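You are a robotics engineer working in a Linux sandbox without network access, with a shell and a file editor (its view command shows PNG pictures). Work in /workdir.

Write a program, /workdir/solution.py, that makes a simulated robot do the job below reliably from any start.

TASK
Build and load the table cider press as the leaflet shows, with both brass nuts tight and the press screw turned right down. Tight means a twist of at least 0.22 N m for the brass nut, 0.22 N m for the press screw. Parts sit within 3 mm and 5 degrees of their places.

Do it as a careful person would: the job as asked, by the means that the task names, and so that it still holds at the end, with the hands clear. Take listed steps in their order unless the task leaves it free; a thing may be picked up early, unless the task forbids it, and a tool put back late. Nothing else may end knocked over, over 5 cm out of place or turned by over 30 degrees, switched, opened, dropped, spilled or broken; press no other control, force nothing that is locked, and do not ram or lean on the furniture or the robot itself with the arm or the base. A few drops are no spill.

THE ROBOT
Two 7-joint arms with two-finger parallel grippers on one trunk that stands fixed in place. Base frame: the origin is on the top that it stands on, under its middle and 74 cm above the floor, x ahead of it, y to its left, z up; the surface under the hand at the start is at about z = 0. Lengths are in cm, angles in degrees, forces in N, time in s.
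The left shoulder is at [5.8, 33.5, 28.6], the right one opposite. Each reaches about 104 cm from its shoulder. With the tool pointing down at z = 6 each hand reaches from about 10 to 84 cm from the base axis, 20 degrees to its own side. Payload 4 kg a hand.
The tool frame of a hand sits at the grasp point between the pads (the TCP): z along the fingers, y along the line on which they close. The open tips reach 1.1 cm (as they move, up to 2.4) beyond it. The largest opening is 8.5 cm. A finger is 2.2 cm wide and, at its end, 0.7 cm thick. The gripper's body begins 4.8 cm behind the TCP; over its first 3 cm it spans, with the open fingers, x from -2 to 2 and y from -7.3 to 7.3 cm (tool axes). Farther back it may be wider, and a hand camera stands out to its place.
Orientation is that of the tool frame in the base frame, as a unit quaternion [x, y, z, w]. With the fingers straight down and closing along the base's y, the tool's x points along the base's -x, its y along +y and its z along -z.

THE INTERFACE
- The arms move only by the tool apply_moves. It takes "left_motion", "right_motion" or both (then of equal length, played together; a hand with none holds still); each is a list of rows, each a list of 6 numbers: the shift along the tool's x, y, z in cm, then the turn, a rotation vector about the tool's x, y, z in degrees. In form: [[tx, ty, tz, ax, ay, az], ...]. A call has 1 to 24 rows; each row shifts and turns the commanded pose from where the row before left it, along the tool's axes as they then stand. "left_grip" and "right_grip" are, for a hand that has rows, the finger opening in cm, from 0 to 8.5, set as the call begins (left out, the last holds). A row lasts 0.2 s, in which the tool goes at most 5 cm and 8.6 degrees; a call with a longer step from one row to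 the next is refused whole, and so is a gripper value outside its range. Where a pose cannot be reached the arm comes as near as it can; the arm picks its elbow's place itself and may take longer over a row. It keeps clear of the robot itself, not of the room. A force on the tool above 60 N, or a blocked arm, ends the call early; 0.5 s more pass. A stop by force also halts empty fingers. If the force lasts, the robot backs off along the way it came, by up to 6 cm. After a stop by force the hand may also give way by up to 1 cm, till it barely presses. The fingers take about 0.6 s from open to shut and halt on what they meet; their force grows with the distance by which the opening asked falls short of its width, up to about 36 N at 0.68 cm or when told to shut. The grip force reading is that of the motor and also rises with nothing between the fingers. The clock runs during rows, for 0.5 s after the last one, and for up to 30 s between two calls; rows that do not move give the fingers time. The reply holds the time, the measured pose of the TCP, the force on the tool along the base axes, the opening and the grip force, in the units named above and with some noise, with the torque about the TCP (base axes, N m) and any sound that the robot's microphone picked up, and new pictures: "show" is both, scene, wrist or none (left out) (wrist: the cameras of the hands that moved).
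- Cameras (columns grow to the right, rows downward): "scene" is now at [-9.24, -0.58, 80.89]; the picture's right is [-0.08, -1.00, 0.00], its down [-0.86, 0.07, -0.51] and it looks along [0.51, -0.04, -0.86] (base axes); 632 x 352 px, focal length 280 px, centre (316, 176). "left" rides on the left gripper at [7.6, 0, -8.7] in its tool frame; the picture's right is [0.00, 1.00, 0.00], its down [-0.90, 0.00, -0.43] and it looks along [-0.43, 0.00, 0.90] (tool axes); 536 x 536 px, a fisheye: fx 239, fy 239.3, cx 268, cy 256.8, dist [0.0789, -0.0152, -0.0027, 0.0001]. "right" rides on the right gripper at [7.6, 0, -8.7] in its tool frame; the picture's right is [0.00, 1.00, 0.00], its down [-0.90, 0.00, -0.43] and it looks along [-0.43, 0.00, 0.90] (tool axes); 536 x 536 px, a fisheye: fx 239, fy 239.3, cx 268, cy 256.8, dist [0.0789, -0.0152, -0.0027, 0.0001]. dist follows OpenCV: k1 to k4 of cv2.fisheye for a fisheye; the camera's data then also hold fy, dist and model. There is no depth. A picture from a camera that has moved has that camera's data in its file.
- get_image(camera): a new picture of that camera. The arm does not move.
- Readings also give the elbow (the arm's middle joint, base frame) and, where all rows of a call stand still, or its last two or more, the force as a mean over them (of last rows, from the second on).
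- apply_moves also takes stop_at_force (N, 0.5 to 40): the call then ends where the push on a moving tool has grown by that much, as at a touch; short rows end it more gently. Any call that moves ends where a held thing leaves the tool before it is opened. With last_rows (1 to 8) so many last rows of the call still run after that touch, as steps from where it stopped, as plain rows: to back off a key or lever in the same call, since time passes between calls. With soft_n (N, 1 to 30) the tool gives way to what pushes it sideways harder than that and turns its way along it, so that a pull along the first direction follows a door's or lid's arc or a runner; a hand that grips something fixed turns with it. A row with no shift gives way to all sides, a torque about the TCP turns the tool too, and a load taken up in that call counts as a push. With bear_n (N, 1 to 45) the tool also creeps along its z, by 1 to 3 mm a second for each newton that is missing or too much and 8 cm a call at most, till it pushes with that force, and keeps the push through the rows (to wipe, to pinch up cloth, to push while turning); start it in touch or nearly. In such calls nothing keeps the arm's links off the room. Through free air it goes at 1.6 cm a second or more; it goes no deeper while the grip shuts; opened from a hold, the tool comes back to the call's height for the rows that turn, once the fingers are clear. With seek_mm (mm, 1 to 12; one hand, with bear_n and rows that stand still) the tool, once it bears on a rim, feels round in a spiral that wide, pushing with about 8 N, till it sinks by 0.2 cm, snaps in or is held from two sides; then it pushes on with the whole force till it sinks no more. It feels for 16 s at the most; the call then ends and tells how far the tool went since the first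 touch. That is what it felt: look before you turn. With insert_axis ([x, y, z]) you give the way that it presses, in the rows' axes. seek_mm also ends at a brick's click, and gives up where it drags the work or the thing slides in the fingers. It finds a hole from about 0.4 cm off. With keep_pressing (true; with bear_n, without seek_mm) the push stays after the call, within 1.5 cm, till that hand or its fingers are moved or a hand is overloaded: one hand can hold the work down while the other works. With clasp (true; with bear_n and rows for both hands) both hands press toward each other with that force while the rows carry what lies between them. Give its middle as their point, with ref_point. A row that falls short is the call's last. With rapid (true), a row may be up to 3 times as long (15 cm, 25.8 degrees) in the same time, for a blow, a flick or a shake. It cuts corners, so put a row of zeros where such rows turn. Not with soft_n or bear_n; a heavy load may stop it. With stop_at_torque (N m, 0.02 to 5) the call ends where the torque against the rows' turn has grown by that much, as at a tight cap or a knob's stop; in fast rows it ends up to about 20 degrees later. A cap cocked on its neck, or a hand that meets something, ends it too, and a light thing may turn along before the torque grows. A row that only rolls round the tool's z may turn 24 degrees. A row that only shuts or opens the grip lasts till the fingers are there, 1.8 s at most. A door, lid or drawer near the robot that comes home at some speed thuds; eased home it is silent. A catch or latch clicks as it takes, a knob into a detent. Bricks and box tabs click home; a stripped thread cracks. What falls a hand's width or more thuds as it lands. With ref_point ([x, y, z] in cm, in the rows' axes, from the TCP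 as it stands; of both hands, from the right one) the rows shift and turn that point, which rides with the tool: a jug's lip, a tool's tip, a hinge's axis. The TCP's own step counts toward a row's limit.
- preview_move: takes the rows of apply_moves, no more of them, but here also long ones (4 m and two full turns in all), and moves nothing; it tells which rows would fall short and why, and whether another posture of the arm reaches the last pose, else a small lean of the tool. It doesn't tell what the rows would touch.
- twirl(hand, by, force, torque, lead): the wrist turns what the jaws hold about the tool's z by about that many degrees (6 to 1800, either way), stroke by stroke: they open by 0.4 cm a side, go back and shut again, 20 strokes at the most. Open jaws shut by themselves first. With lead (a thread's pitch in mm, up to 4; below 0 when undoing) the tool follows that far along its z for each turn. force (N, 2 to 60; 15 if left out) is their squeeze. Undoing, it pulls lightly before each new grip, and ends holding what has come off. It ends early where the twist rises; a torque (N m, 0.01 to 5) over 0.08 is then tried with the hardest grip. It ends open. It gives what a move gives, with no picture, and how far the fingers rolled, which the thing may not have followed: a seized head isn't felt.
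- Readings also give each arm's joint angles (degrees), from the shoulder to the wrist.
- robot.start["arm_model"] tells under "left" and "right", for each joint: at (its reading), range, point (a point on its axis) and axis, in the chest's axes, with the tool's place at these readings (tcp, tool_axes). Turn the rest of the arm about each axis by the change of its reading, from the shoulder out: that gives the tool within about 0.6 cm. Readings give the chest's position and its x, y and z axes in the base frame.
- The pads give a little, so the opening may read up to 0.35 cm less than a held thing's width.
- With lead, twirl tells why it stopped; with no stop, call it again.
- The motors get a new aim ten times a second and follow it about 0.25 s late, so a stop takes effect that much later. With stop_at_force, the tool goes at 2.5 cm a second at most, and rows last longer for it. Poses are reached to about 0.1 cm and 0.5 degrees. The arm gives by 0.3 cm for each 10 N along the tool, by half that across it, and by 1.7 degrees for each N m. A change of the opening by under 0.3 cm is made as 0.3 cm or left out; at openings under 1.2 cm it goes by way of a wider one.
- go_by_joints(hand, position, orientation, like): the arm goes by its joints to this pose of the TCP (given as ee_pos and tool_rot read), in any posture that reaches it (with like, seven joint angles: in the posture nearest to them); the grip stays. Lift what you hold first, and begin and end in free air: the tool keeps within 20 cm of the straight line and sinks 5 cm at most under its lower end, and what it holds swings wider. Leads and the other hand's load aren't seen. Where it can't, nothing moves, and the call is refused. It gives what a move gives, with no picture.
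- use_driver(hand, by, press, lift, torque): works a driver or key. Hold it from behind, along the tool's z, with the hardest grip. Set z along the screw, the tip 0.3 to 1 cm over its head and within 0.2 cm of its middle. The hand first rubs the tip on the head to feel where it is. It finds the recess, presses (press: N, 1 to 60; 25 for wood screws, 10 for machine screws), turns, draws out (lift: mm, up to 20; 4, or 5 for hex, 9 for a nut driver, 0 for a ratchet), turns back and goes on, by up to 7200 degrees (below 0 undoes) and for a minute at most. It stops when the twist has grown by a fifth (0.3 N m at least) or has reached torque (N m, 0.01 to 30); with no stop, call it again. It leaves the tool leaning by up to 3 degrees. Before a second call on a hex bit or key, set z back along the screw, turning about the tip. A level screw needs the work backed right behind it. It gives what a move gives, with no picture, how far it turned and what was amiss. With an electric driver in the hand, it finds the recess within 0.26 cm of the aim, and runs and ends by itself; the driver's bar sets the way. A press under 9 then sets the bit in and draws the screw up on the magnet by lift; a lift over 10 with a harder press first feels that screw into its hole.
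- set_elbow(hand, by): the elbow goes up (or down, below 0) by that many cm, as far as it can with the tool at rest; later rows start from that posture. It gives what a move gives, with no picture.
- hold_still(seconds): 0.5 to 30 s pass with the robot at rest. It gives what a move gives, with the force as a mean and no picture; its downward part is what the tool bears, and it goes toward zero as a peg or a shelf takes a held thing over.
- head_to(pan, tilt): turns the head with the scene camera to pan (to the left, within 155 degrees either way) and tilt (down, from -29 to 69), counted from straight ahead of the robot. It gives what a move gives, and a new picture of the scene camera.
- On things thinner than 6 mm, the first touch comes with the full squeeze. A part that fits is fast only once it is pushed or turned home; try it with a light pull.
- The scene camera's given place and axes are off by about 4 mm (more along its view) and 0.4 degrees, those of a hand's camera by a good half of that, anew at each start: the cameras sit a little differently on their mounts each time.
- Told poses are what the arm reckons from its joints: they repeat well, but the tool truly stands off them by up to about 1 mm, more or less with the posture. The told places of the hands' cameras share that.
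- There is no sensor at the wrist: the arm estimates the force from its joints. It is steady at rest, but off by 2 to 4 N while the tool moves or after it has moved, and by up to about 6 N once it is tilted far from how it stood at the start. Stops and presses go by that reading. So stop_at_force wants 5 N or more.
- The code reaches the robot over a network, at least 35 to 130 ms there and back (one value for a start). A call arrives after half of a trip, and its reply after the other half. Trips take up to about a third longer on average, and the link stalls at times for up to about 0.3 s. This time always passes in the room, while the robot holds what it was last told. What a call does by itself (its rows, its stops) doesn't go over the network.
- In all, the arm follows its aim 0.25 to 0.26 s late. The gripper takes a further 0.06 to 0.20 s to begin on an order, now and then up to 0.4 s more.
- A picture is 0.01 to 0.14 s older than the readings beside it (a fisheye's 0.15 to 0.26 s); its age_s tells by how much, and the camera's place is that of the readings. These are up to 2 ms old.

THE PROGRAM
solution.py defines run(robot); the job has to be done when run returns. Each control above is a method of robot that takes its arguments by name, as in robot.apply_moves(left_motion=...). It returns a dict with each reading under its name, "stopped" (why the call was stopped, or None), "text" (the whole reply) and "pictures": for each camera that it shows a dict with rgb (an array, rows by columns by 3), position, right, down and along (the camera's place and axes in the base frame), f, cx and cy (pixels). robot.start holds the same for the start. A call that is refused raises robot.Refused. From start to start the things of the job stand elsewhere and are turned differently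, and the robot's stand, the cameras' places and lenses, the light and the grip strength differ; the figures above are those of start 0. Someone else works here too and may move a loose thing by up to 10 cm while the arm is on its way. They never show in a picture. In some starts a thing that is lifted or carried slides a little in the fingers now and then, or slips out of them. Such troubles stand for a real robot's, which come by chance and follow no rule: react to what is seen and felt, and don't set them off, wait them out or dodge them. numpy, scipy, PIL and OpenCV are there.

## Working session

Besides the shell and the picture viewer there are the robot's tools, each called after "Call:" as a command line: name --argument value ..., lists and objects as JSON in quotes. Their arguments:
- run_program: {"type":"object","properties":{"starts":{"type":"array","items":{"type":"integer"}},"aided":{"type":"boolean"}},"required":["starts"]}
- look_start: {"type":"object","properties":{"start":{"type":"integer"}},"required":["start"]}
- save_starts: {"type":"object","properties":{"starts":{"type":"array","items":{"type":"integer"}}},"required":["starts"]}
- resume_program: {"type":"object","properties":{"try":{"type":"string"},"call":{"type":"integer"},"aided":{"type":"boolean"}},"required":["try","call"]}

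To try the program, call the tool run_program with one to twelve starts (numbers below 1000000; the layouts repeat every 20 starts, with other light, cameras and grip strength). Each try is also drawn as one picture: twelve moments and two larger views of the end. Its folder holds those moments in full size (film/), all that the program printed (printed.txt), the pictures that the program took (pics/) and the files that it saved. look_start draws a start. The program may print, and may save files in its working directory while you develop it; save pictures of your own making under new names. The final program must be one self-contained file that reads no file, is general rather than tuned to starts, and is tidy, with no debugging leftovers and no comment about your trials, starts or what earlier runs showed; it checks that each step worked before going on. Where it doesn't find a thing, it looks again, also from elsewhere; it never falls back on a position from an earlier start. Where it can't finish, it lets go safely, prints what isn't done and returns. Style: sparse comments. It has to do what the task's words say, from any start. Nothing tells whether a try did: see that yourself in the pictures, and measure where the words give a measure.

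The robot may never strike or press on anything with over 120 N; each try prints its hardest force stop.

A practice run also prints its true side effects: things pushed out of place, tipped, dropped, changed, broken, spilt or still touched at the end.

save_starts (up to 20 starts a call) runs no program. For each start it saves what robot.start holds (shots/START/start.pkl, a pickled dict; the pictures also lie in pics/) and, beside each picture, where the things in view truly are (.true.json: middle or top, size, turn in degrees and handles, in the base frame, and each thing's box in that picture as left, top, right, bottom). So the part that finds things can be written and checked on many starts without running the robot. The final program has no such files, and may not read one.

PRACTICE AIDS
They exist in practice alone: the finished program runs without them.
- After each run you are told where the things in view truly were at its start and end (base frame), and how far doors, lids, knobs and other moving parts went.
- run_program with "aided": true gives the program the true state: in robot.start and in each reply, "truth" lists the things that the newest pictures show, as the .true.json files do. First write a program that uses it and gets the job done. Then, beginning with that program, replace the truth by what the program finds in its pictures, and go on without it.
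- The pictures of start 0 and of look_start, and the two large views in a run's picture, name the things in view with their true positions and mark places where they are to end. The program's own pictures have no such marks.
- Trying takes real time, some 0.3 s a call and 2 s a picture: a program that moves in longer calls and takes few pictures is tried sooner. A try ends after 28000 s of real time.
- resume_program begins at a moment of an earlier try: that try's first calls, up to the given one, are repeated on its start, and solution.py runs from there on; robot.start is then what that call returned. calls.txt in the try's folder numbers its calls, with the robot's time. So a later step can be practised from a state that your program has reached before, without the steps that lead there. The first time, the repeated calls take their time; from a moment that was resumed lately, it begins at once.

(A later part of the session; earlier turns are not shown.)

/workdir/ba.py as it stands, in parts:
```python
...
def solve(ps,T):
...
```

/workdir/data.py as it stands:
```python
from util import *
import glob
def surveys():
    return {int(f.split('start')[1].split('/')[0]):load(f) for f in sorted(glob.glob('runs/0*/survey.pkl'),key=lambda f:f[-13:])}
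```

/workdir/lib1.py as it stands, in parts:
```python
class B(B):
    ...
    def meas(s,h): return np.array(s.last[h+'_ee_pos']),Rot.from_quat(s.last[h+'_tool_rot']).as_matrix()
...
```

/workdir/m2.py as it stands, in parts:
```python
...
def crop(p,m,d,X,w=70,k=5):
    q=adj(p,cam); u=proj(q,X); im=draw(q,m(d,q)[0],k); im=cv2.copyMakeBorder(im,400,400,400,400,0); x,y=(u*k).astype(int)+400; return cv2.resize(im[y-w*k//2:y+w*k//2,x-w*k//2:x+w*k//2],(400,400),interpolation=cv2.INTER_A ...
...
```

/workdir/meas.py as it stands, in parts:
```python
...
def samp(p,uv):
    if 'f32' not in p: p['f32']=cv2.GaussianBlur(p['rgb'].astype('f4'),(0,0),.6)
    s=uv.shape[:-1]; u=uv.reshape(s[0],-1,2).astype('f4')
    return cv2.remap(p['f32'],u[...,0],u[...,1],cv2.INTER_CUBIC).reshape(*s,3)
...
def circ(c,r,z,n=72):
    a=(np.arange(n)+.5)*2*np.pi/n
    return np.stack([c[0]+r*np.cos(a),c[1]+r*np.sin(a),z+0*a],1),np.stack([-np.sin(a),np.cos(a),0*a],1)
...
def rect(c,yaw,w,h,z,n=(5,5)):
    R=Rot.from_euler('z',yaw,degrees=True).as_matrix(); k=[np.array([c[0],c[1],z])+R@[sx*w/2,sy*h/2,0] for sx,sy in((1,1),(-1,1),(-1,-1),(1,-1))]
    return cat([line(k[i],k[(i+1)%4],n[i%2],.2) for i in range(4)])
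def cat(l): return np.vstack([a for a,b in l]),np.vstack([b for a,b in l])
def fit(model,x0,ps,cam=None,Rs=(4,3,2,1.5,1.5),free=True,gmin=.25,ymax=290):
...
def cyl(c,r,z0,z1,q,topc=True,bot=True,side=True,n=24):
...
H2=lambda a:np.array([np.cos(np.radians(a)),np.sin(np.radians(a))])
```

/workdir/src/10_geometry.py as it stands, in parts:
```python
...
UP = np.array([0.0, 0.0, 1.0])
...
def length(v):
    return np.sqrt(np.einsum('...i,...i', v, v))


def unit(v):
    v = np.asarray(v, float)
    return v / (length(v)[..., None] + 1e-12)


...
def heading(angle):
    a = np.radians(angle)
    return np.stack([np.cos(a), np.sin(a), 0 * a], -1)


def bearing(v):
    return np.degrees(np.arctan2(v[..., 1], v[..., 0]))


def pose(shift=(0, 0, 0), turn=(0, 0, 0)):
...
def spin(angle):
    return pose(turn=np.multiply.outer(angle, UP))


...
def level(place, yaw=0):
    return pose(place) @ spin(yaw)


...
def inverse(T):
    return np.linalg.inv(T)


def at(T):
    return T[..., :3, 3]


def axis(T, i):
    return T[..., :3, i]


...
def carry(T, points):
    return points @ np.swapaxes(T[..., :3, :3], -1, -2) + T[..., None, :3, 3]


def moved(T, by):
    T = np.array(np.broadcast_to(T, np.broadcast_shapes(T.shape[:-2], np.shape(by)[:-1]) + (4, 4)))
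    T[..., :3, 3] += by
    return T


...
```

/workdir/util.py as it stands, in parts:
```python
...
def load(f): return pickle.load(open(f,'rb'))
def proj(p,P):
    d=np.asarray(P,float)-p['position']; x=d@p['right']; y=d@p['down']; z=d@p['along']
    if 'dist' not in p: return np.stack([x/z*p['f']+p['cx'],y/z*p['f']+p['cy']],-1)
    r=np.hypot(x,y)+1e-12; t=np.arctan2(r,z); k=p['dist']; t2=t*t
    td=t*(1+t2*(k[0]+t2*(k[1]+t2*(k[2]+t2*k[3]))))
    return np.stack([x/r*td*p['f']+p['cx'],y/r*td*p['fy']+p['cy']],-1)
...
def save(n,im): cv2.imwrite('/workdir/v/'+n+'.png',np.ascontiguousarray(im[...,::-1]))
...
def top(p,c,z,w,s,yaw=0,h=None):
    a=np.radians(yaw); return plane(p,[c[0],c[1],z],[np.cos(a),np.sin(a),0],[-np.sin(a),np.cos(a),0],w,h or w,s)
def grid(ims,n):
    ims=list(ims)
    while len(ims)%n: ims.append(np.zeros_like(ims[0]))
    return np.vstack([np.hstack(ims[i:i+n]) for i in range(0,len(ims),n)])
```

View /workdir/v/a.png

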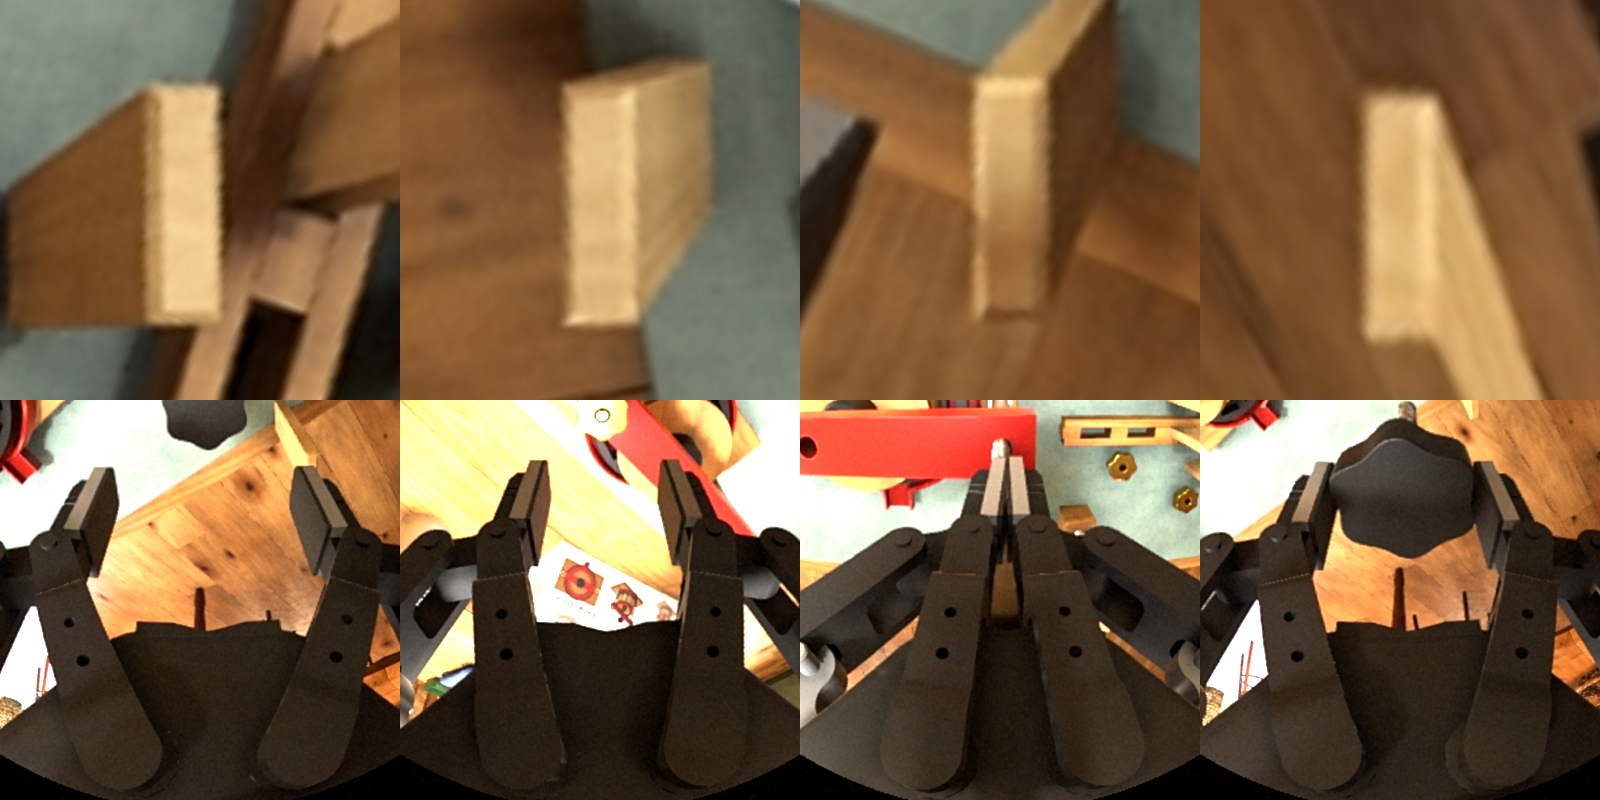

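```bash
cd /workdir && cat > m3.py <<'E'
import meas
from meas import *
from data import surveys
def search(p,uv,n,R):
    s=np.arange(-R-1,R+1.01,.5); t=n[:,::-1]*[1,-1]
    I=sum(samp(p,uv[:,None]+s[None,:,None]*n[:,None]+k*t[:,None]) for k in(-1,0,1))/3
    g=np.linalg.norm(I[:,2:]-I[:,:-2],axis=-1)/20; s=s[1:-1]
    pk=(g[:,1:-1]>=g[:,2:])&(g[:,1:-1]>g[:,:-2]); sc=np.where(pk,g[:,1:-1]*np.exp(-.5*(s[1:-1]/R)**2),0); j=sc.argmax(1)+1; i=np.arange(len(j))
    a,b,c=g[i,j-1],g[i,j],g[i,j+1]
    return s[j]+.25*(a-c)/np.minimum(a-2*b+c,-1e-6),np.where(sc.max(1)>0,b,0)
meas.search=search
def half(c,r,z,q,far,n=72):
    P,T=circ(c,r,z,n); return P,T
if __name__=='__main__':
  SS=surveys(); cams={}
  for k in (20,22,24,25,27,29,30,33):
    S=SS[k]; w=[t for t in S['start']['truth'] if t['name']=='washer'][0]['centre']; C=(w[0]+17.68,w[1]-41.68)
    for h,idx in (('r',[0,1,2,3,6]),('l',[11,12,13,9,10])):
        ps=[S['views'][i][1] for i in idx]
        def m(x,q):
            c=np.array([x['x'],x['y']]); u=H2(x['yaw'])
            l=[circ(c,x['ro'],x['zr']),rect(c,x['yaw'],x['w'],x['h'],3.0,(0,14))]
            for s in(-1,1):
                l+=[cyl(c+s*x['p']*u,x['rp'],6,16,q,False,False),cyl(c+s*x['p']*u,x['rs'],18,20.8,q,False,False)]
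            return cat(l)
        x,cam=fit(m,dict(x=C[0],y=C[1],yaw=135,ro=9.27,zr=5.2,w=25.4,h=17,p=11,rp=.8,rs=.4),ps,Rs=(5,4,3,2,1.5,1.5))
        cams[k,h]=cam
  pickle.dump(cams,open('cams.pkl','wb'))
E
python3 m3.py | sed 's/[(),]//g; s/'"'"'//g' | cut -c1-260
python3 - <<'E'
from data import *
S=load('runs/009_start24/survey.pkl')
save('a',grid([top(S['views'][i][1],(42.78,-8.08),4.2,34,23,yaw=135) for i in (1,12)],2))
E
```

```text
{x: 42.713 0.005 y: -8.198 0.005 yaw: 134.76 0.038 ro: 9.257 0.009 zr: 4.971 0.036 w: 25.495 0.026 h: 17.007 1.0 p: 10.998 0.014 rp: 0.759 0.006 rs: 0.38 0.005} cam [ 0.069 -0.005 -0.513 -0.342  0.006  0.175] med 0.188 681
{x: 42.928 0.006 y: -8.146 0.006 yaw: 135.182 0.036 ro: 9.195 0.009 zr: 4.984 0.039 w: 25.427 0.021 h: 16.74 1.0 p: 10.943 0.018 rp: 0.739 0.007 rs: 0.338 0.006} cam [-0.049  0.274 -0.679  0.035 -0.179 -0.225] med 0.267 669
{x: 42.697 0.005 y: -8.093 0.005 yaw: 134.934 0.036 ro: 9.247 0.009 zr: 5.06 0.037 w: 25.499 0.028 h: 17.016 1.0 p: 11.005 0.013 rp: 0.772 0.005 rs: 0.377 0.006} cam [ 0.042 -0.151 -0.252 -0.258  0.394  0.077] med 0.195 685
{x: 42.97 0.005 y: -8.159 0.005 yaw: 135.014 0.033 ro: 9.238 0.007 zr: 5.004 0.035 w: 25.482 0.023 h: 16.968 1.0 p: 11.009 0.019 rp: 0.758 0.007 rs: 0.305 0.006} cam [ 0.306  0.19   0.081  0.027 -0.106 -0.026] med 0.234 679
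{x: 42.687 0.005 y: -8.065 0.005 yaw: 135.038 0.045 ro: 9.266 0.009 zr: 5.023 0.04 w: 25.542 0.032 h: 16.692 1.0 p: 11.019 0.014 rp: 0.761 0.006 rs: 0.392 0.007} cam [-0.182 -0.1   -0.147 -0.354  0.24  -0.233] med 0.195 669
{x: 42.735 0.005 y: -8.138 0.005 yaw: 135.04 0.039 ro: 9.4 0.013 zr: 5.009 0.058 w: 25.942 0.025 h: 16.785 1.0 p: 11.293 0.018 rp: 0.763 0.01 rs: 0.241 0.005} cam [-0.011  0.516 -0.077 -0.082  0.344  0.089] med 0.259 643
{x: 42.795 0.005 y: -8.181 0.005 yaw: 134.953 0.04 ro: 9.269 0.009 zr: 5.075 0.044 w: 25.579 0.035 h: 16.928 1.0 p: 11.004 0.012 rp: 0.758 0.005 rs: 0.298 0.006} cam [ 0.111  0.179  0.181 -0.046  0.281  0.003] med 0.207 677
{x: 42.846 0.005 y: -8.155 0.005 yaw: 134.693 0.038 ro: 9.464 0.008 zr: 4.846 0.04 w: 25.85 0.025 h: 17.003 1.0 p: 11.152 0.015 rp: 0.768 0.007 rs: 0.247 0.007} cam [ 0.109  0.056 -0.135  0.104  0.187  0.15 ] med 0.282 658
{x: 42.773 0.005 y: -8.118 0.004 yaw: 135.007 0.045 ro: 9.238 0.01 zr: 5.102 0.042 w: 25.498 0.034 h: 16.9 1.0 p: 10.994 0.013 rp: 0.771 0.006 rs: 0.327 0.006} cam [ 0.052 -0.116 -0.068 -0.139  0.203 -0.103] med 0.194 679
{x: 42.786 0.005 y: -8.018 0.004 yaw: 135.045 0.031 ro: 9.205 0.007 zr: 4.97 0.032 w: 25.389 0.018 h: 17.072 1.0 p: 10.907 0.016 rp: 0.75 0.006 rs: 0.324 0.005} cam [ 0.2   -0.144 -0.066 -0.248  0.02  -0.13 ] med 0.202 664
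{x: 42.732 0.005 y: -8.111 0.005 yaw: 135.169 0.04 ro: 9.256 0.01 zr: 5.004 0.045 w: 25.515 0.033 h: 17.039 1.0 p: 11.012 0.013 rp: 0.742 0.005 rs: 0.396 0.006} cam [ 0.025 -0.043 -0.054 -0.261  0.411 -0.032] med 0.225 676
{x: 42.807 0.005 y: -8.197 0.004 yaw: 135.054 0.032 ro: 9.242 0.007 zr: 5.029 0.031 w: 25.483 0.021 h: 17.031 1.0 p: 11.022 0.015 rp: 0.757 0.006 rs: 0.344 0.007} cam [ 0.142  0.016 -0.133 -0.205  0.098  0.021] med 0.195 685
{x: 49.935 0.005 y: -1.036 0.005 yaw: 135.005 0.034 ro: 9.24 0.007 zr: 5.108 0.037 w: 25.479 0.028 h: 16.723 1.0 p: 10.979 0.012 rp: 0.768 0.006 rs: 0.3 0.006} cam [ 0.19   0.252  0.006  0.079 -0.111  0.13 ] med 0.192 673
{x: 49.839 0.006 y: -1.046 0.005 yaw: 134.95 0.028 ro: 9.218 0.007 zr: 5.079 0.035 w: 25.399 0.025 h: 16.72 1.0 p: 11.021 0.026 rp: 0.786 0.007 rs: 0.239 0.005} cam [ 0.161 -0.076  0.199  0.219 -0.081 -0.209] med 0.229 622
{x: 42.756 0.005 y: -8.102 0.004 yaw: 134.962 0.04 ro: 9.245 0.01 zr: 5.1 0.039 w: 25.477 0.031 h: 16.965 1.0 p: 10.997 0.013 rp: 0.773 0.005 rs: 0.325 0.006} cam [-0.118 -0.066  0.217 -0.104 -0.145  0.145] med 0.191 681
{x: 42.701 0.005 y: -8.1 0.004 yaw: 134.994 0.026 ro: 9.244 0.006 zr: 5.047 0.034 w: 25.468 0.025 h: 17.045 1.0 p: 11.009 0.012 rp: 0.769 0.006 rs: 0.327 0.005} cam [-0.179 -0.027 -0.093 -0.246 -0.185 -0.225] med 0.203 684
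```

View /workdir/v/a.png

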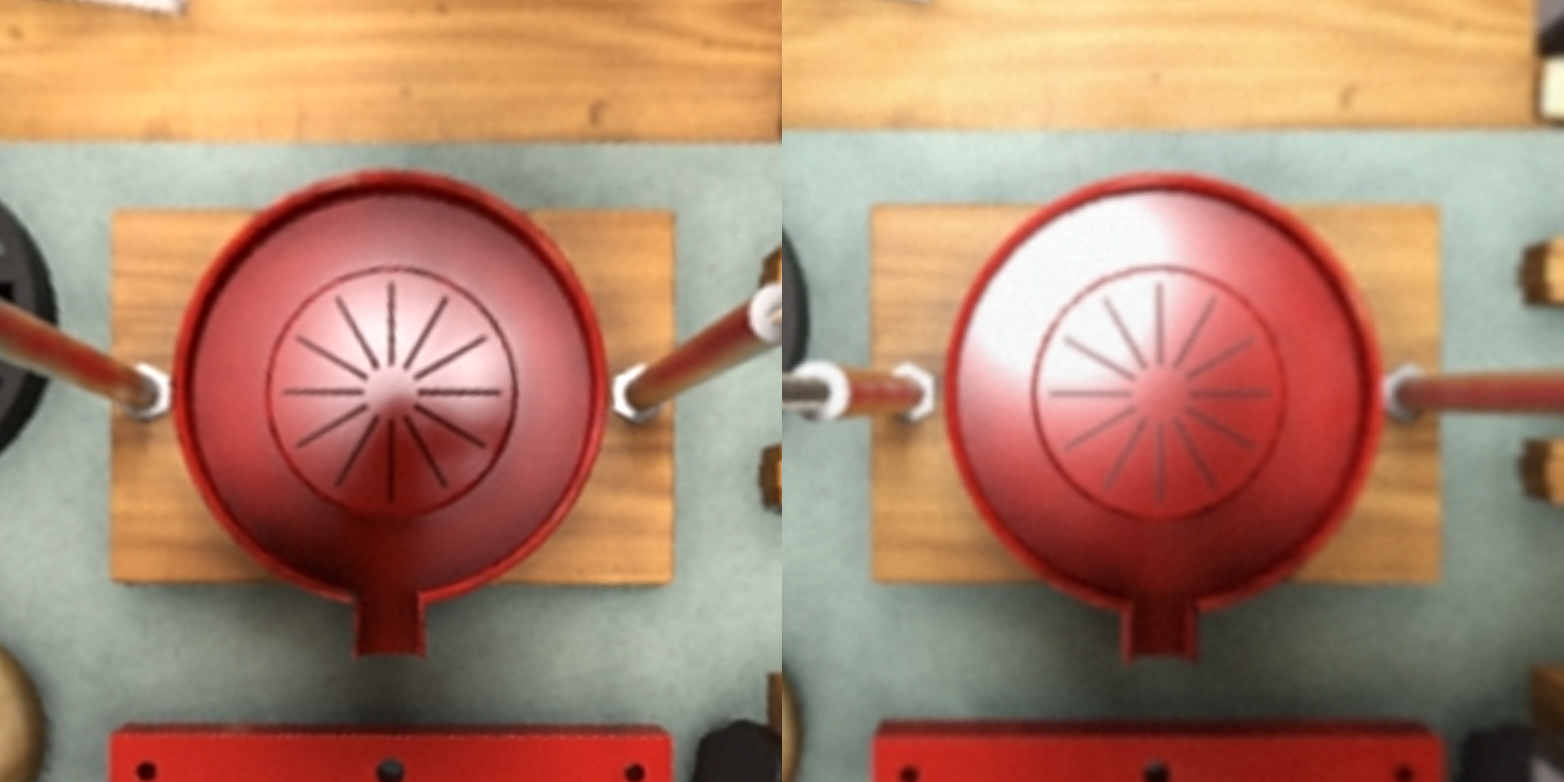

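```bash
cd /workdir && cat > src/20_shapes.py <<'E'

# ---------------------------------------------------------------- shapes

class Block:
    """An upright solid. It shows edges where it has a colour."""

    def __init__(self, long, wide, low, high, colour=None, x=0):
        self.half = np.array([long, wide, high - low]) / 2
        self.middle = np.array([x, 0, (low + high) / 2])
        self.low, self.high, self.colour = low, high, colour
        self.radius, self.bore, self.lobes = 1e3, 0, 0

    def outline(self, gap):
        sides = []
        for i, out in enumerate(heading(np.arange(4) * 90)):
            n = max(2, round(2 * self.half[1 - i % 2] / gap))
            along = np.outer(np.linspace(-1, 1, n + 2)[1:-1], np.cross(UP, out))
            sides.append(((out + along) * self.half, np.tile(out, (n, 1))))
        return [np.vstack(part) for part in zip(*sides)]

    def edges(self, gap):
        """Rows of a point, the edge's direction and the normals of the two faces that meet there."""
        rim, out = self.outline(gap)
        rows = [stack(rim + way * self.half[2], np.cross(UP, out), out, way) for way in (UP, -UP)]
        return np.vstack(rows + self.uprights(gap)) + stack(self.middle, 0, 0, 0)

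    def uprights(self, gap):
        return [stack([x * self.half[0], y * self.half[1], 0] + self.rungs(gap), UP, [x, 0, 0], [0, y, 0])
                for x in (-1, 1) for y in (-1, 1)]

    def rungs(self, gap):
        return np.outer(np.linspace(-1, 1, round(2 * self.half[2] / gap) + 1)[1:-1], UP * self.half[2])

    def patches(self, gap):
        """Rows of a point on a face and the face's normal."""
        rim, out = self.outline(2 * gap)
        inset = 0.45 * (self.half[:2].min() - self.bore)
        rows = [stack(rim - inset * out + way * self.half[2], way) for way in (UP, -UP)]
        rows += [stack(rim + rung, out) for rung in self.rungs(3)]
        return np.vstack(rows) + stack(self.middle, 0)


class Drum(Block):
    def __init__(self, radius, low, high, colour=None, bore=0, lobes=0, x=0):
        super().__init__(2 * radius, 2 * radius, low, high, colour, x)
        self.radius, self.bore, self.lobes = radius, bore, lobes

    def outline(self, gap):
        n = 6 * max(2, round(self.radius / gap))
        angle = (np.arange(n) + 0.5) * 360 / n
        rim = [heading(a) * (self.radius - self.lobes * np.sin(np.radians(3 * a)) ** 2)[:, None]
               for a in (angle, angle + 0.1)]
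        return rim[0], unit(np.cross(rim[1] - rim[0], UP))

    def uprights(self, gap):
        return [mark(Drum(self.bore, 0, self.half[2]), gap)] if self.bore else []


def stack(*columns):
    return np.stack(np.broadcast_arrays(*[np.zeros(3) + c for c in columns]), -2)


def mark(hole, gap, T=np.eye(4)):
    """The edge of a hole in a top face."""
    rim, out = hole.outline(gap)
    return stack(carry(T, rim + [hole.middle[0], 0, hole.high]), np.cross(UP, out) @ T[:3, :3].T, UP, UP)


class Shape:
    """Solids with their visible edges and faces. Of the first solid, 'turns' turns about z look alike."""

    def __init__(self, name, solids, gap, turns=0, marks=(), rests=((0, 0, 0),)):
        self.name, self.solids, self.turns, self.rests = name, solids, turns, pose(turn=rests)
        shown = [s for s in solids if s.colour]
        self.edges = np.vstack([s.edges(gap) for s in shown] + list(marks))
        patches = [s.patches(gap) for s in shown]
        self.patches = np.vstack(patches)
        self.colours = np.repeat([s.colour for s in shown], [len(p) for p in patches])
        self.flanks = np.array([[*(s.middle + rung), s.radius, side] for s in shown if s.radius < 1e3 and not s.lobes
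                                for rung in s.rungs(gap) for side in (-1, 1)]).reshape(-1, 5)
        self.hull = np.vstack([s.outline(0.8)[0] + s.middle + z * UP for s in solids
                               for z in np.linspace(-s.half[2], s.half[2], int(2 * s.half[2]) + 2)])
        self.middle = (self.hull.min(0) + self.hull.max(0)) / 2
        self.size = length(self.hull - self.middle).max()

    def seen_from(self, eye):
        """Edge points, their directions and whether they face an eye given in the shape's own frame."""
        point, direction, one, other = np.moveaxis(self.edges, 1, 0)
        ray = unit(eye[..., None, :] - point)
        facing = np.maximum((ray * one).sum(-1), (ray * other).sum(-1)) > 0.05
        middle, radius, side = self.flanks[:, :3], self.flanks[:, 3], self.flanks[:, 4]
        ray = eye[..., None, :] - middle
        away = length(ray[..., :2])
        touch = np.degrees(np.arccos(np.minimum(radius / (away + 1e-9), 1)))
        flank = middle + radius[:, None] * heading(bearing(ray) + side * touch)
        points = np.concatenate([np.broadcast_to(point, facing.shape + (3,)), flank], -2)
        directions = np.vstack([direction, np.tile(UP, (len(middle), 1))])
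        return points, directions, np.concatenate([facing, away > radius + 0.25 * abs(ray[..., 2])], -1)


class Thing:
    def __init__(self, shape, T):
        self.shape, self.T = shape, T
        self.fitted = False

    @property
    def middle(self):
        return carry(self.T, self.shape.middle[None])[0]

    @property
    def hull(self):
        return carry(self.T, self.shape.hull)


class Solids:
    """The solids of several things, for distances and lines of sight."""

    def __init__(self, things):
        pairs = [(thing.T, s) for thing in things for s in thing.shape.solids]
        self.inward = inverse(np.array([T @ pose(s.middle) for T, s in pairs]).reshape(-1, 4, 4))
        self.half = np.array([s.half for _, s in pairs]).reshape(-1, 1, 3)
        self.radius, self.bore, self.lobes = np.array(
            [[s.radius, s.bore, s.lobes] for _, s in pairs]).reshape(-1, 3).T[..., None]

    def distance(self, points, beyond=12):
        flat = points.reshape(-1, 3)
        middle = (flat.min(0) + flat.max(0)) / 2
        outside = (abs(carry(self.inward, middle[None])) - self.half).clip(0)
        near = length(outside)[:, 0] < length(flat - middle).max() + beyond
        q = carry(self.inward[near], flat)
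        d = abs(q) - self.half[near]
        out = length(q[..., :2])
        drum = self.radius[near, 0] < 1e3
        d[drum, :, 0] = np.maximum(out - self.radius[near], np.where(self.bore[near], self.bore[near] - out, -9))[drum]
        d[drum, :, 1] = -9
        return (length(d.clip(0)) + d.max(-1).clip(max=0)).min(0, initial=beyond).reshape(points.shape[:-1])

    def hides(self, points, eye):
        start = carry(self.inward, points)
        way = carry(self.inward, eye[None]) - start + 1e-9
        ends = [(sign * (self.half - 0.02) - start) / way for sign in (-1, 1)]
        a, b, c = [(u[..., :2] * v[..., :2]).sum(-1) for u, v in ((way, way), (start, way), (start, start))]
        outer, inner = [np.sqrt((b * b - a * (c - r * r)).clip(0)) / a
                        for r in (self.radius - self.lobes - 0.02, self.bore + 0.02)]
        first = np.maximum(np.minimum(*ends).max(-1), -b / a - outer).clip(0)
        last = np.minimum(np.maximum(*ends).min(-1), -b / a + outer).clip(max=1)
        hollow = (np.minimum(last, -b / a + inner) - np.maximum(first, -b / a - inner)).clip(0)
        return (last - first - hollow > 0.002).any(0)


def finger_tip(opening):
    return np.sqrt(5.714 ** 2 - (opening / 2 - 0.492) ** 2) - 3.234


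def finger_outlines(opening):
    """Corners of the convex pieces of the gripper that its own camera sees, in the tool frame."""
    y, z = opening / 2, finger_tip(opening)
    pieces = ([(1.15, y, z), (1.15, y + 0.75, z), (1.15, y, z - 3.9), (0.9, y + 1.4, z - 1.7), (0.9, y + 2, z - 3.9)],
              [(2, y + 0.2, z - 3.9), (2, y + 1.6, z - 3.6), (1.4, y + 3.3, z - 4.5), (2, 9, -4.5), (2, 0.5, -7)],
              [(4, 0, -6.5), (2, 0, -6), (2, 9, -6), (7, 9, -9), (7, 0, -9)])
    return [np.vstack([np.multiply(piece, [x, side, 1]) for x in (-1, 1)]) for piece in pieces for side in (-1, 1)]
E
cat > src/25_kit.py <<'E'

# ---------------------------------------------------------------- the kit

MAT_TOP, POST, SLOT = 1.2, 11.0, 6.65
SLOTS = spin(np.arange(10) * 36) @ pose((SLOT, 0, 0))

MAT = Shape('mat', [Block(92, 33, 0, MAT_TOP, 'teal')], 2, turns=2)
BASE = Shape('base', [Drum(9.25, 1.8, 3.85, 'red', bore=8.8), Drum(8.8, 1.8, 2.4), Block(25.44, 17.04, 0, 1.8, 'wood')]
             + [Drum(0.78, 1.8, 15.6, 'steel', x=x) for x in (-POST, POST)]
             + [Drum(0.38, 15.6, 20.1, 'steel', x=x) for x in (-POST, POST)], 0.7, turns=2)
RACK = Shape('rack', [Block(26, 2.8, 0, 2, 'wood')], 0.8, turns=2)
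HOLDER = Shape('holder', [Block(3.4, 3.4, 0, 3.6, 'wood')], 0.4, turns=4, marks=[mark(Drum(0.7, 0, 3.6), 0.4)])
RING = Shape('foot ring', [Drum(8.03, 0, 2.2, 'black', bore=5.72)], 0.7, turns=10,
             marks=[mark(Block(0.95, 3.05, 0, 2.2), 0.6, T) for T in SLOTS])
STAVE = Shape('stave', [Block(0.9, 3, 0, 10, 'pale')], 0.45, turns=2, rests=[(0, 0, 0), (0, 90, 0), (90, 0, 0)])
HOOP = Shape('top hoop', [Drum(7.87, 0, 2, 'red', bore=6.14)], 0.7)
BAG = Shape('pulp bag', [Drum(5.5, 0, 6, 'pale'), Drum(1.05, 6, 7.9, 'pale')], 0.6)
PLATE = Shape('pressing plate', [Drum(5.9, 0, 2, 'wood'), Drum(2.05, 2, 3.9, 'black')], 0.5)
BEAM = Shape('beam', [Block(25.4, 3.4, 0, 2, 'red')], 0.5, turns=2,
             marks=[mark(Drum(r, 0, 2, x=x), 0.2) for r, x in ((0.45, -POST), (0.57, 0), (0.45, POST))])
WASHER = Shape('washer', [Drum(1.3, 0, 0.4, 'steel', bore=0.45)], 0.2)
NUT = Shape('brass nut', [Drum(1.68, 0, 1.55, 'brass', bore=0.45, lobes=0.26)], 0.2, turns=6)
SCREW = Shape('press screw', [Drum(2.95, 7.7, 9.3, 'black', lobes=0.4), Drum(1.1, 6.9, 7.7), Drum(0.5, 0, 6.9, 'steel')],
              0.3, turns=6, rests=[(0, 0, 0), (76, 0, 0)])
E
cat > src/30_vision.py <<'E'

# ---------------------------------------------------------------- pictures

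TONES = {  # ranges of log(red / green), log(green / blue) and log(brightness)
    'red': [(0.5, 3), (-0.3, 0.6), (3, 6)],
    'black': [(-0.15, 0.25), (-0.15, 0.25), (0, 4.5)],
    'wood': [(0.2, 0.6), (0.35, 0.9), (4, 5.4)],
    'pale': [(-0.02, 0.3), (0.15, 0.7), (4.8, 6)],
    'teal': [(-0.3, -0.04), (-0.15, 0.2), (4.3, 5.5)],
    'brass': [(-0.05, 0.65), (0.55, 2), (3.3, 6)],
    'steel': [(-0.02, 0.25), (-0.15, 0.25), (3, 6)],
    'white': [(-0.05, 0.15), (-0.1, 0.15), (5, 6)],
}


def likeness(rgb, colour):
    r, g, b = np.moveaxis(np.log(rgb.clip(0) + 10), -1, 0)
    miss = 0
    for tone, (low, high), slack in zip((r - g, g - b, (r + g + b) / 3), TONES[colour], (0.05, 0.07, 0.2)):
        miss = miss + ((tone - tone.clip(low, high)) / slack) ** 2
    return np.exp(-miss / 2)


def edge_field(rgb, faint):
    """Edge strength from 0 to 1 as a complex number whose angle is twice that of the gradient."""
    light = cv2.blur(rgb.mean(-1), (5, 5)) + 40
    slope = (cv2.Scharr(rgb, -1, 1, 0) + 1j * cv2.Scharr(rgb, -1, 0, 1)) / (32 * light[..., None])
    return ((slope ** 2).sum(-1) / ((abs(slope) ** 2).sum(-1) + faint ** 2)).astype(np.complex64)


def sample(image, uv, how=cv2.INTER_LINEAR):
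    flat = np.nan_to_num(uv).reshape(-1, 2).astype(np.float32)
    grid = np.resize(flat, (len(flat) // 512 + 1, 512, 2))
    return cv2.remap(image, grid, None, how).reshape(-1, *image.shape[2:])[:len(flat)].reshape(
        uv.shape[:-1] + image.shape[2:])


class View:
    """A picture. For a hand's camera, mount is that hand's correction of the camera's place, shared by its views."""

    def __init__(self, picture, mount=None, tool=None, opening=0):
        u, _, v = np.linalg.svd(np.column_stack([picture[k] for k in ('right', 'down', 'along')]))
        self.told = pose(picture['position'], Rotation.from_matrix(u @ v).as_rotvec(degrees=True))
        self.mount = np.zeros(6) if mount is None else mount
        self.focal = picture['f'] + 1j * picture.get('fy', picture['f'])
        self.centre, self.bulge = picture['cx'] + 1j * picture['cy'], picture.get('dist')
        self.rgb = cv2.GaussianBlur(np.asarray(picture['rgb'], np.float32), (0, 0), 0.6)
        self.field = edge_field(cv2.GaussianBlur(self.rgb, (0, 0), 0.7), 0.03).view(np.float32).reshape(
            *self.rgb.shape[:2], 2)
        clear = np.ones(self.rgb.shape[:2], np.uint8)
        if tool is not None:
            clear = cv2.circle(0 * clear, (round(picture['cx']), round(picture['cy'])), round(1.1 * picture['f']), 1, -1)
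            for corners in finger_outlines(opening):
                cv2.fillConvexPoly(clear, cv2.convexHull(self.project(carry(tool, corners)).astype(np.int32)), 0)
        self.clear = cv2.erode(clear, np.ones((7, 7), np.uint8), borderValue=0)

    @property
    def frame(self):
        return self.told @ pose(self.mount[:3], self.mount[3:])

    def project(self, points):
        frame = self.frame
        x, y, z = np.moveaxis((points - at(frame)) @ frame[:3, :3], -1, 0)
        scale = 1 / np.maximum(z, 1e-3)
        if self.bulge is not None:
            out = np.hypot(x, y) + 1e-9
            angle = np.arctan2(out, z)
            scale = angle * np.polyval([*self.bulge[::-1], 1], angle * angle) / out
        return np.stack([x * scale * self.focal.real + self.centre.real,
                         y * scale * self.focal.imag + self.centre.imag], -1)

    def shows(self, uv):
        return sample(self.clear, uv, cv2.INTER_NEAREST) > 0

    def trace(self, shape, T):
        """Edge points of a shape at one pose or many, their pixels, their normals there, and which are in view."""
        points, directions, facing = shape.seen_from(carry(inverse(T), at(self.frame)[None])[..., 0, :])
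        uv = self.project(carry(T, points))
        along = self.project(carry(T, points + 0.02 * directions)) - uv
        return points, uv, unit(along[..., ::-1] * [1, -1]), facing & self.shows(uv)

    def open_edges(self, thing, solids):
        points, uv, normals, seen = self.trace(thing.shape, thing.T)
        seen[seen] = ~solids.hides(carry(thing.T, points[seen]), at(self.frame))
        return points[seen], uv[seen], normals[seen], seen

    def nearest_edges(self, uv, normals, reach):
        """Offset in pixels along each normal to the best edge within reach, and that edge's strength from 0 to 1."""
        steps = np.arange(-reach - 1.5, reach + 1.6, 0.5)
        line = uv[:, None] + steps[:, None] * normals[:, None]
        sides = [sample(self.rgb, line + k * normals[:, None, ::-1] * [1, -1], cv2.INTER_CUBIC) for k in (-1, 0, 1)]
        profile = sum(sides) / 3
        slope = length(profile[:, 2:] - profile[:, :-2])
        askew = length(sides[2] - sides[0])[:, 2:-2] / 2
        peak = (slope[:, 1:-1] >= slope[:, 2:]) & (slope[:, 1:-1] > slope[:, :-2]) & (slope[:, 1:-1] > 1.5 * askew)
        merit = peak * np.sqrt(slope[:, 1:-1]) * np.exp(-0.5 * (steps[2:-2] / reach) ** 2)
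        i, j = np.arange(len(uv)), merit.argmax(1)
        a, b, c = slope[i, j], slope[i, j + 1], slope[i, j + 2]
        contrast = (b / (profile[i, j + 2].mean(-1) + 40)) ** 2 * peak[i, j]
        return steps[j + 2] + (0.25 * (a - c) / np.minimum(a - 2 * b + c, -1e-6)).clip(-0.5, 0.5), \
            contrast / (contrast + 0.045 ** 2)


def about(thing, x):
    """The thing's pose changed by shifts and turns along the base axes, about its middle."""
    return pose(thing.middle + x[..., :3], x[..., 3:]) @ moved(thing.T, -thing.middle)


def search(thing, views, others, spread, tries=1200):
    """Moves the thing to where its edges lie best, within a spread of shifts and turns."""
    solids = Solids(others + [thing])
    opened = [view.open_edges(thing, solids)[3] for view in views]
    random = np.random.default_rng(1)
    best = np.zeros((1, 6))
    for share, count in ((1, tries), (0.3, tries // 2), (0.1, tries // 4)):
        x = np.vstack([best, best[np.arange(count) % len(best)] + random.uniform(-share, share, (count, 6)) * spread])
        merit = 0
        for view, seen in zip(views, opened):
            merit = merit + view.merit(thing.shape, about(thing, x), seen)
        best = x[np.argsort(-merit)[:8]]
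    thing.T = about(thing, best[0])


def fit(thing, views, others, spread, reaches=(3, 2, 1.5, 1), calibrate=False):
    """Draws the thing's edges onto those in the pictures; spread tells how far it may be from where it is now.
    With calibrate, the mount of the views is corrected too."""
    x = np.r_[np.zeros(6), views[0].mount]
    stiffness = 1 / np.r_[np.maximum(spread, 1e-4), [0.25 if calibrate else 1e-4] * 6] ** 2
    origin = Thing(thing.shape, thing.T)
    for reach in reaches:
        solids = Solids(others + [thing])
        slopes, offsets, weights = [], [], []
        for view in views:
            points, uv, normals, _ = view.open_edges(thing, solids)
            points = carry(thing.T, points)
            offset, strength = view.nearest_edges(uv, normals, reach)
            pull = np.stack([((view.project(points + 0.01 * e) - uv) * normals).sum(-1) for e in np.eye(3)], -1) / 0.01
            R, eye = view.frame[:3, :3], at(view.frame)
            slopes.append(np.hstack([pull, np.radians(np.cross(points - thing.middle, pull)),
                                     -pull @ R, -np.radians(np.cross(points - eye, pull)) @ R]))
            offsets.append(offset)
            weights.append(strength)
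        J, offset, strength = np.vstack(slopes), np.concatenate(offsets), np.concatenate(weights)
        known = x * np.repeat([1, calibrate], 6)
        step = np.zeros(12)
        for tolerance in (1.5, 0.7, 0.4, 0.3):
            weight = strength / (1 + ((offset - J @ step) / (tolerance * reach)) ** 2) ** 2
            step = np.linalg.solve(J.T * weight @ J + np.diag(stiffness), J.T * weight @ offset - stiffness * known)
        x += step
        thing.T = about(origin, x[:6])
        if calibrate:
            views[0].mount[:] = x[6:]
E
cat > dev.py <<'E'
import glob,pickle,time,os
src=''.join(open(f).read() for f in sorted(glob.glob('/workdir/src/*.py')))
exec(compile(src,'/tmp/src_all.py','exec')); open('/tmp/src_all.py','w').write(src)
from util import load,save,grid
np.set_printoptions(precision=2,suppress=True,linewidth=200)
def survey(k):
    S=load(glob.glob(f'/workdir/runs/0*_start{k}/survey.pkl')[0]); M={'left':np.zeros(6),'right':np.zeros(6)}
    V=[View(v[1],M[v[0]],v[2],v[3]) for v in S['views']]; T=S['start']['truth']
    w=[t for t in T if t['name']=='washer'][0]['centre']
    return S,V,M,T,np.array([w[0]+17.68,w[1]-41.68,1.2])
def overlay(view,things,k=3,crop=None,mask=False):
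    im=view.rgb.copy()
    if mask: im[view.clear==0]+=(0,0,70)
    im=cv2.resize(im.clip(0,255).astype('u1'),None,fx=k,fy=k,interpolation=cv2.INTER_CUBIC); so=Solids(things)
    for t in things:
        if not hasattr(t.shape,'edges'): continue
        for u in view.open_edges(t,so)[1]: cv2.circle(im,(int(round((u[0]+.5)*k-.5)),int(round((u[1]+.5)*k-.5))),1,(0,255,0),-1)
    if crop is not None:
        c=(view.project(np.array(crop[0],float))*k).astype(int); h=crop[1]//2; im=np.pad(im,((2000,2000),(2000,2000),(0,0)))[c[1]-h+2000:c[1]+h+2000,c[0]-h+2000:c[0]+h+2000]
    return im
E
cat > t1.py <<'E'
from dev import *
for k in range(20,36):
    S,V,M,T,C=survey(k); o=[]
    for h,idx in (('right',[0,1,2,3,6]),('left',[11,12,13,9,10])):
        b=Thing(BASE,level(C,135)); t=time.time(); vs=[V[i] for i in idx]
        fit(b,vs,[],[1,1,0,0,0,3],(5,5,4,3,2,1.5,1),True)
        per=[]
        for v in vs:
            c=Thing(BASE,b.T); fit(c,[v],[],[1,1,1,0,0,3]); per.append(at(c.T)-at(b.T))
        print(k,h[0],(at(b.T)-C)[:2],'%.2f'%bearing(axis(b.T,0)),M[h],(np.array(per)*100).round().astype(int).tolist(),'%.1f'%(time.time()-t))
save('a',grid([overlay(V[i],[b],1.5,mask=True) for i in (11,12)],2))
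E
python3 t1.py
```

```text
20 r [-0.05 -0.14] 134.81 [ 0.11  0.12 -0.53 -0.15 -0.07  0.13] [[1, -3, -3], [1, 2, -2], [-1, 2, -1], [1, -1, 2], [7, 2, -7]] 0.1
20 l [ 0.15 -0.09] 135.01 [-0.18  0.28 -0.82 -0.03 -0.   -0.07] [[-1, 1, -6], [-2, 4, -5], [0, -2, 0], [-1, 0, 0], [2, -12, -35]] 0.1
21 r [-0.03 -0.04] 135.13 [ 0.02  0.08  0.02  0.02 -0.22 -0.09] [[1, -2, -2], [-2, 1, -3], [-1, 0, -3], [2, 0, 3], [8, 4, -4]] 0.1
21 l [0.03 0.01] 135.04 [ 0.12  0.2  -0.4   0.02  0.21 -0.02] [[-1, 0, -1], [0, 1, -1], [0, -1, -3], [6, 1, -2], [1, -4, -16]] 0.1
22 r [-0.07 -0.02] 134.93 [ 0.09  0.   -0.25  0.    0.29  0.08] [[-1, 0, -2], [-3, -1, 0], [1, -1, -1], [2, -1, 7], [5, 2, -6]] 0.1
22 l [ 0.19 -0.09] 135.01 [ 0.22  0.21 -0.01  0.    0.02  0.04] [[-2, -1, 0], [1, 0, 2], [2, 0, 4], [6, 0, -11], [1, -7, -27]] 0.1
23 r [0.02 0.02] 135.12 [-0.02  0.17  0.92  0.04 -0.06  0.18] [[-1, 0, 0], [-1, 0, -3], [1, 2, 0], [1, -3, 3], [8, 3, -2]] 0.2
23 l [-0.05  0.  ] 135.10 [-0.16  0.01  0.31 -0.05  0.26 -0.04] [[-2, 1, -1], [-1, 2, -3], [1, -1, 1], [-1, -1, 6], [4, -9, -34]] 0.1
24 r [-0.08  0.  ] 135.03 [-0.11 -0.01 -0.12 -0.2   0.11 -0.23] [[0, -1, -1], [-1, 1, 3], [-2, 1, -2], [3, -1, 5], [6, 2, -7]] 0.2
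24 l [-0.05 -0.1 ] 134.98 [ 0.07  0.26  0.39 -0.23  0.22  0.08] [[-2, 0, 0], [0, 0, 2], [2, 1, 2], [1, -1, 0], [3, -7, -26]] 0.1
25 r [ 0.02 -0.12] 134.91 [ 0.13  0.17  0.25 -0.04  0.24  0.01] [[0, 0, 3], [-2, 0, 1], [-3, 2, -3], [2, 0, -3], [6, 1, -5]] 0.1
25 l [ 0.08 -0.1 ] 135.03 [ 0.13 -0.28  0.31 -0.29  0.23 -0.11] [[1, 0, 0], [-2, 1, -5], [-1, 1, 4], [1, -1, -2], [0, -13, -22]] 0.1
26 r [ 0.01 -0.08] 135.00 [-0.08  0.1  -0.43 -0.05 -0.2  -0.24] [[-2, -2, -5], [1, 0, -4], [-3, 4, -7], [1, -1, 5], [6, 2, -3]] 0.1
26 l [ 0.01 -0.12] 134.88 [-0.01  0.25 -0.15 -0.04  0.2  -0.24] [[0, -1, -3], [-3, 2, -3], [2, 0, -1], [0, -1, 0], [1, -6, -22]] 0.1
27 r [-0.   -0.04] 135.01 [ 0.1  -0.05 -0.06 -0.03  0.12 -0.12] [[1, -3, -5], [-2, 1, -1], [-2, 1, -4], [2, 0, 3], [10, 4, -6]] 0.1
27 l [0.02 0.04] 135.00 [ 0.08 -0.18 -0.26 -0.42  0.19  0.04] [[-1, 2, -3], [-4, 4, -7], [0, -1, -2], [2, -4, -8], [3, -13, -34]] 0.1
28 r [ 0.07 -0.11] 134.93 [-0.14  0.21  0.1   0.05  0.09  0.23] [[0, -3, -1], [1, 2, -1], [-2, 2, -5], [-1, 1, -3], [4, 1, 2]] 0.1
28 l [0.02 0.03] 134.99 [-0.08 -0.2  -0.26  0.08  0.14 -0.05] [[-1, 0, 1], [-2, 3, -6], [1, -2, 0], [-3, -1, 3], [1, -9, -24]] 0.1
29 r [-0.04 -0.05] 135.08 [ 0.14  0.06 -0.06 -0.09  0.19 -0.04] [[0, -1, -2], [-1, 3, 0], [0, 1, -1], [0, -2, 3], [8, 1, -6]] 0.1
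29 l [ 0.03 -0.13] 135.09 [ 0.1   0.09 -0.18 -0.13  0.18  0.06] [[-1, 0, -1], [-1, 2, -3], [1, 0, 3], [2, -1, -4], [0, -10, -28]] 0.1
30 r [ 0.06 -0.06] 135.05 [ 0.2   0.18  0.   -0.04 -0.13  0.11] [[-1, -2, 0], [0, 0, -4], [-1, 3, -6], [-1, -2, 2], [7, 3, -3]] 0.1
30 l [-0.04 -0.1 ] 134.87 [ 0.1  -0.21  0.08 -0.04  0.   -0.04] [[0, 0, 1], [-3, 2, -6], [-1, 1, -3], [4, 0, -3], [1, -5, -8]] 0.1
31 r [-0.04  0.  ] 134.92 [ 0.17 -0.12  0.4   0.02  0.25  0.22] [[-1, -2, -3], [1, 0, 2], [0, 2, 0], [2, -2, 4], [3, 1, -6]] 0.1
31 l [-0.07 -0.06] 135.06 [-0.08  0.03  0.4   0.17  0.28 -0.03] [[-1, 0, 0], [1, 0, -1], [0, 0, 4], [2, 0, -3], [0, -11, -30]] 0.1
32 r [-0.04  0.03] 135.00 [ 0.21 -0.18  0.19 -0.11  0.21  0.25] [[-1, -2, -1], [-2, 1, -1], [0, 1, 0], [1, -3, 5], [9, 5, -9]] 0.1
32 l [-0.15 -0.07] 135.00 [ 0.   -0.09  0.17 -0.24  0.21  0.  ] [[0, -1, 2], [0, 0, 1], [0, 1, 2], [2, 1, -7], [-2, -18, -36]] 0.1
33 r [-0.01 -0.02] 135.00 [-0.07 -0.03  0.21 -0.04 -0.24  0.11] [[-1, 0, -2], [-1, 0, -1], [1, 0, -1], [2, 0, 9], [5, 3, -6]] 0.2
33 l [-0.08 -0.03] 135.04 [-0.27  0.01 -0.14 -0.22 -0.06 -0.13] [[0, -1, 0], [0, 0, 1], [1, 1, -1], [4, 2, -2], [-2, -7, -15]] 0.1
34 r [-0.02 -0.05] 135.05 [ 0.19 -0.25  0.14 -0.02  0.11 -0.06] [[-1, 0, 0], [-1, 0, 1], [-1, 1, -2], [3, -3, 8], [6, 2, -8]] 0.1
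34 l [-0.04 -0.  ] 135.10 [-0.06 -0.2   0.28 -0.19  0.01 -0.26] [[0, 0, 3], [-1, 1, 0], [1, 1, 1], [3, -2, -8], [-2, -13, -26]] 0.1
35 r [0.02 0.04] 134.83 [-0.18 -0.06  0.   -0.18  0.3   0.07] [[-1, -1, -5], [-2, -2, 0], [0, 0, 2], [4, 0, -1], [6, 4, -7]] 0.1
35 l [-0.14 -0.06] 134.99 [-0.1  -0.1  -0.03 -0.1   0.03  0.05] [[0, 1, 0], [0, 0, 0], [-1, 1, 1], [2, -1, -3], [1, -12, -29]] 0.1
```

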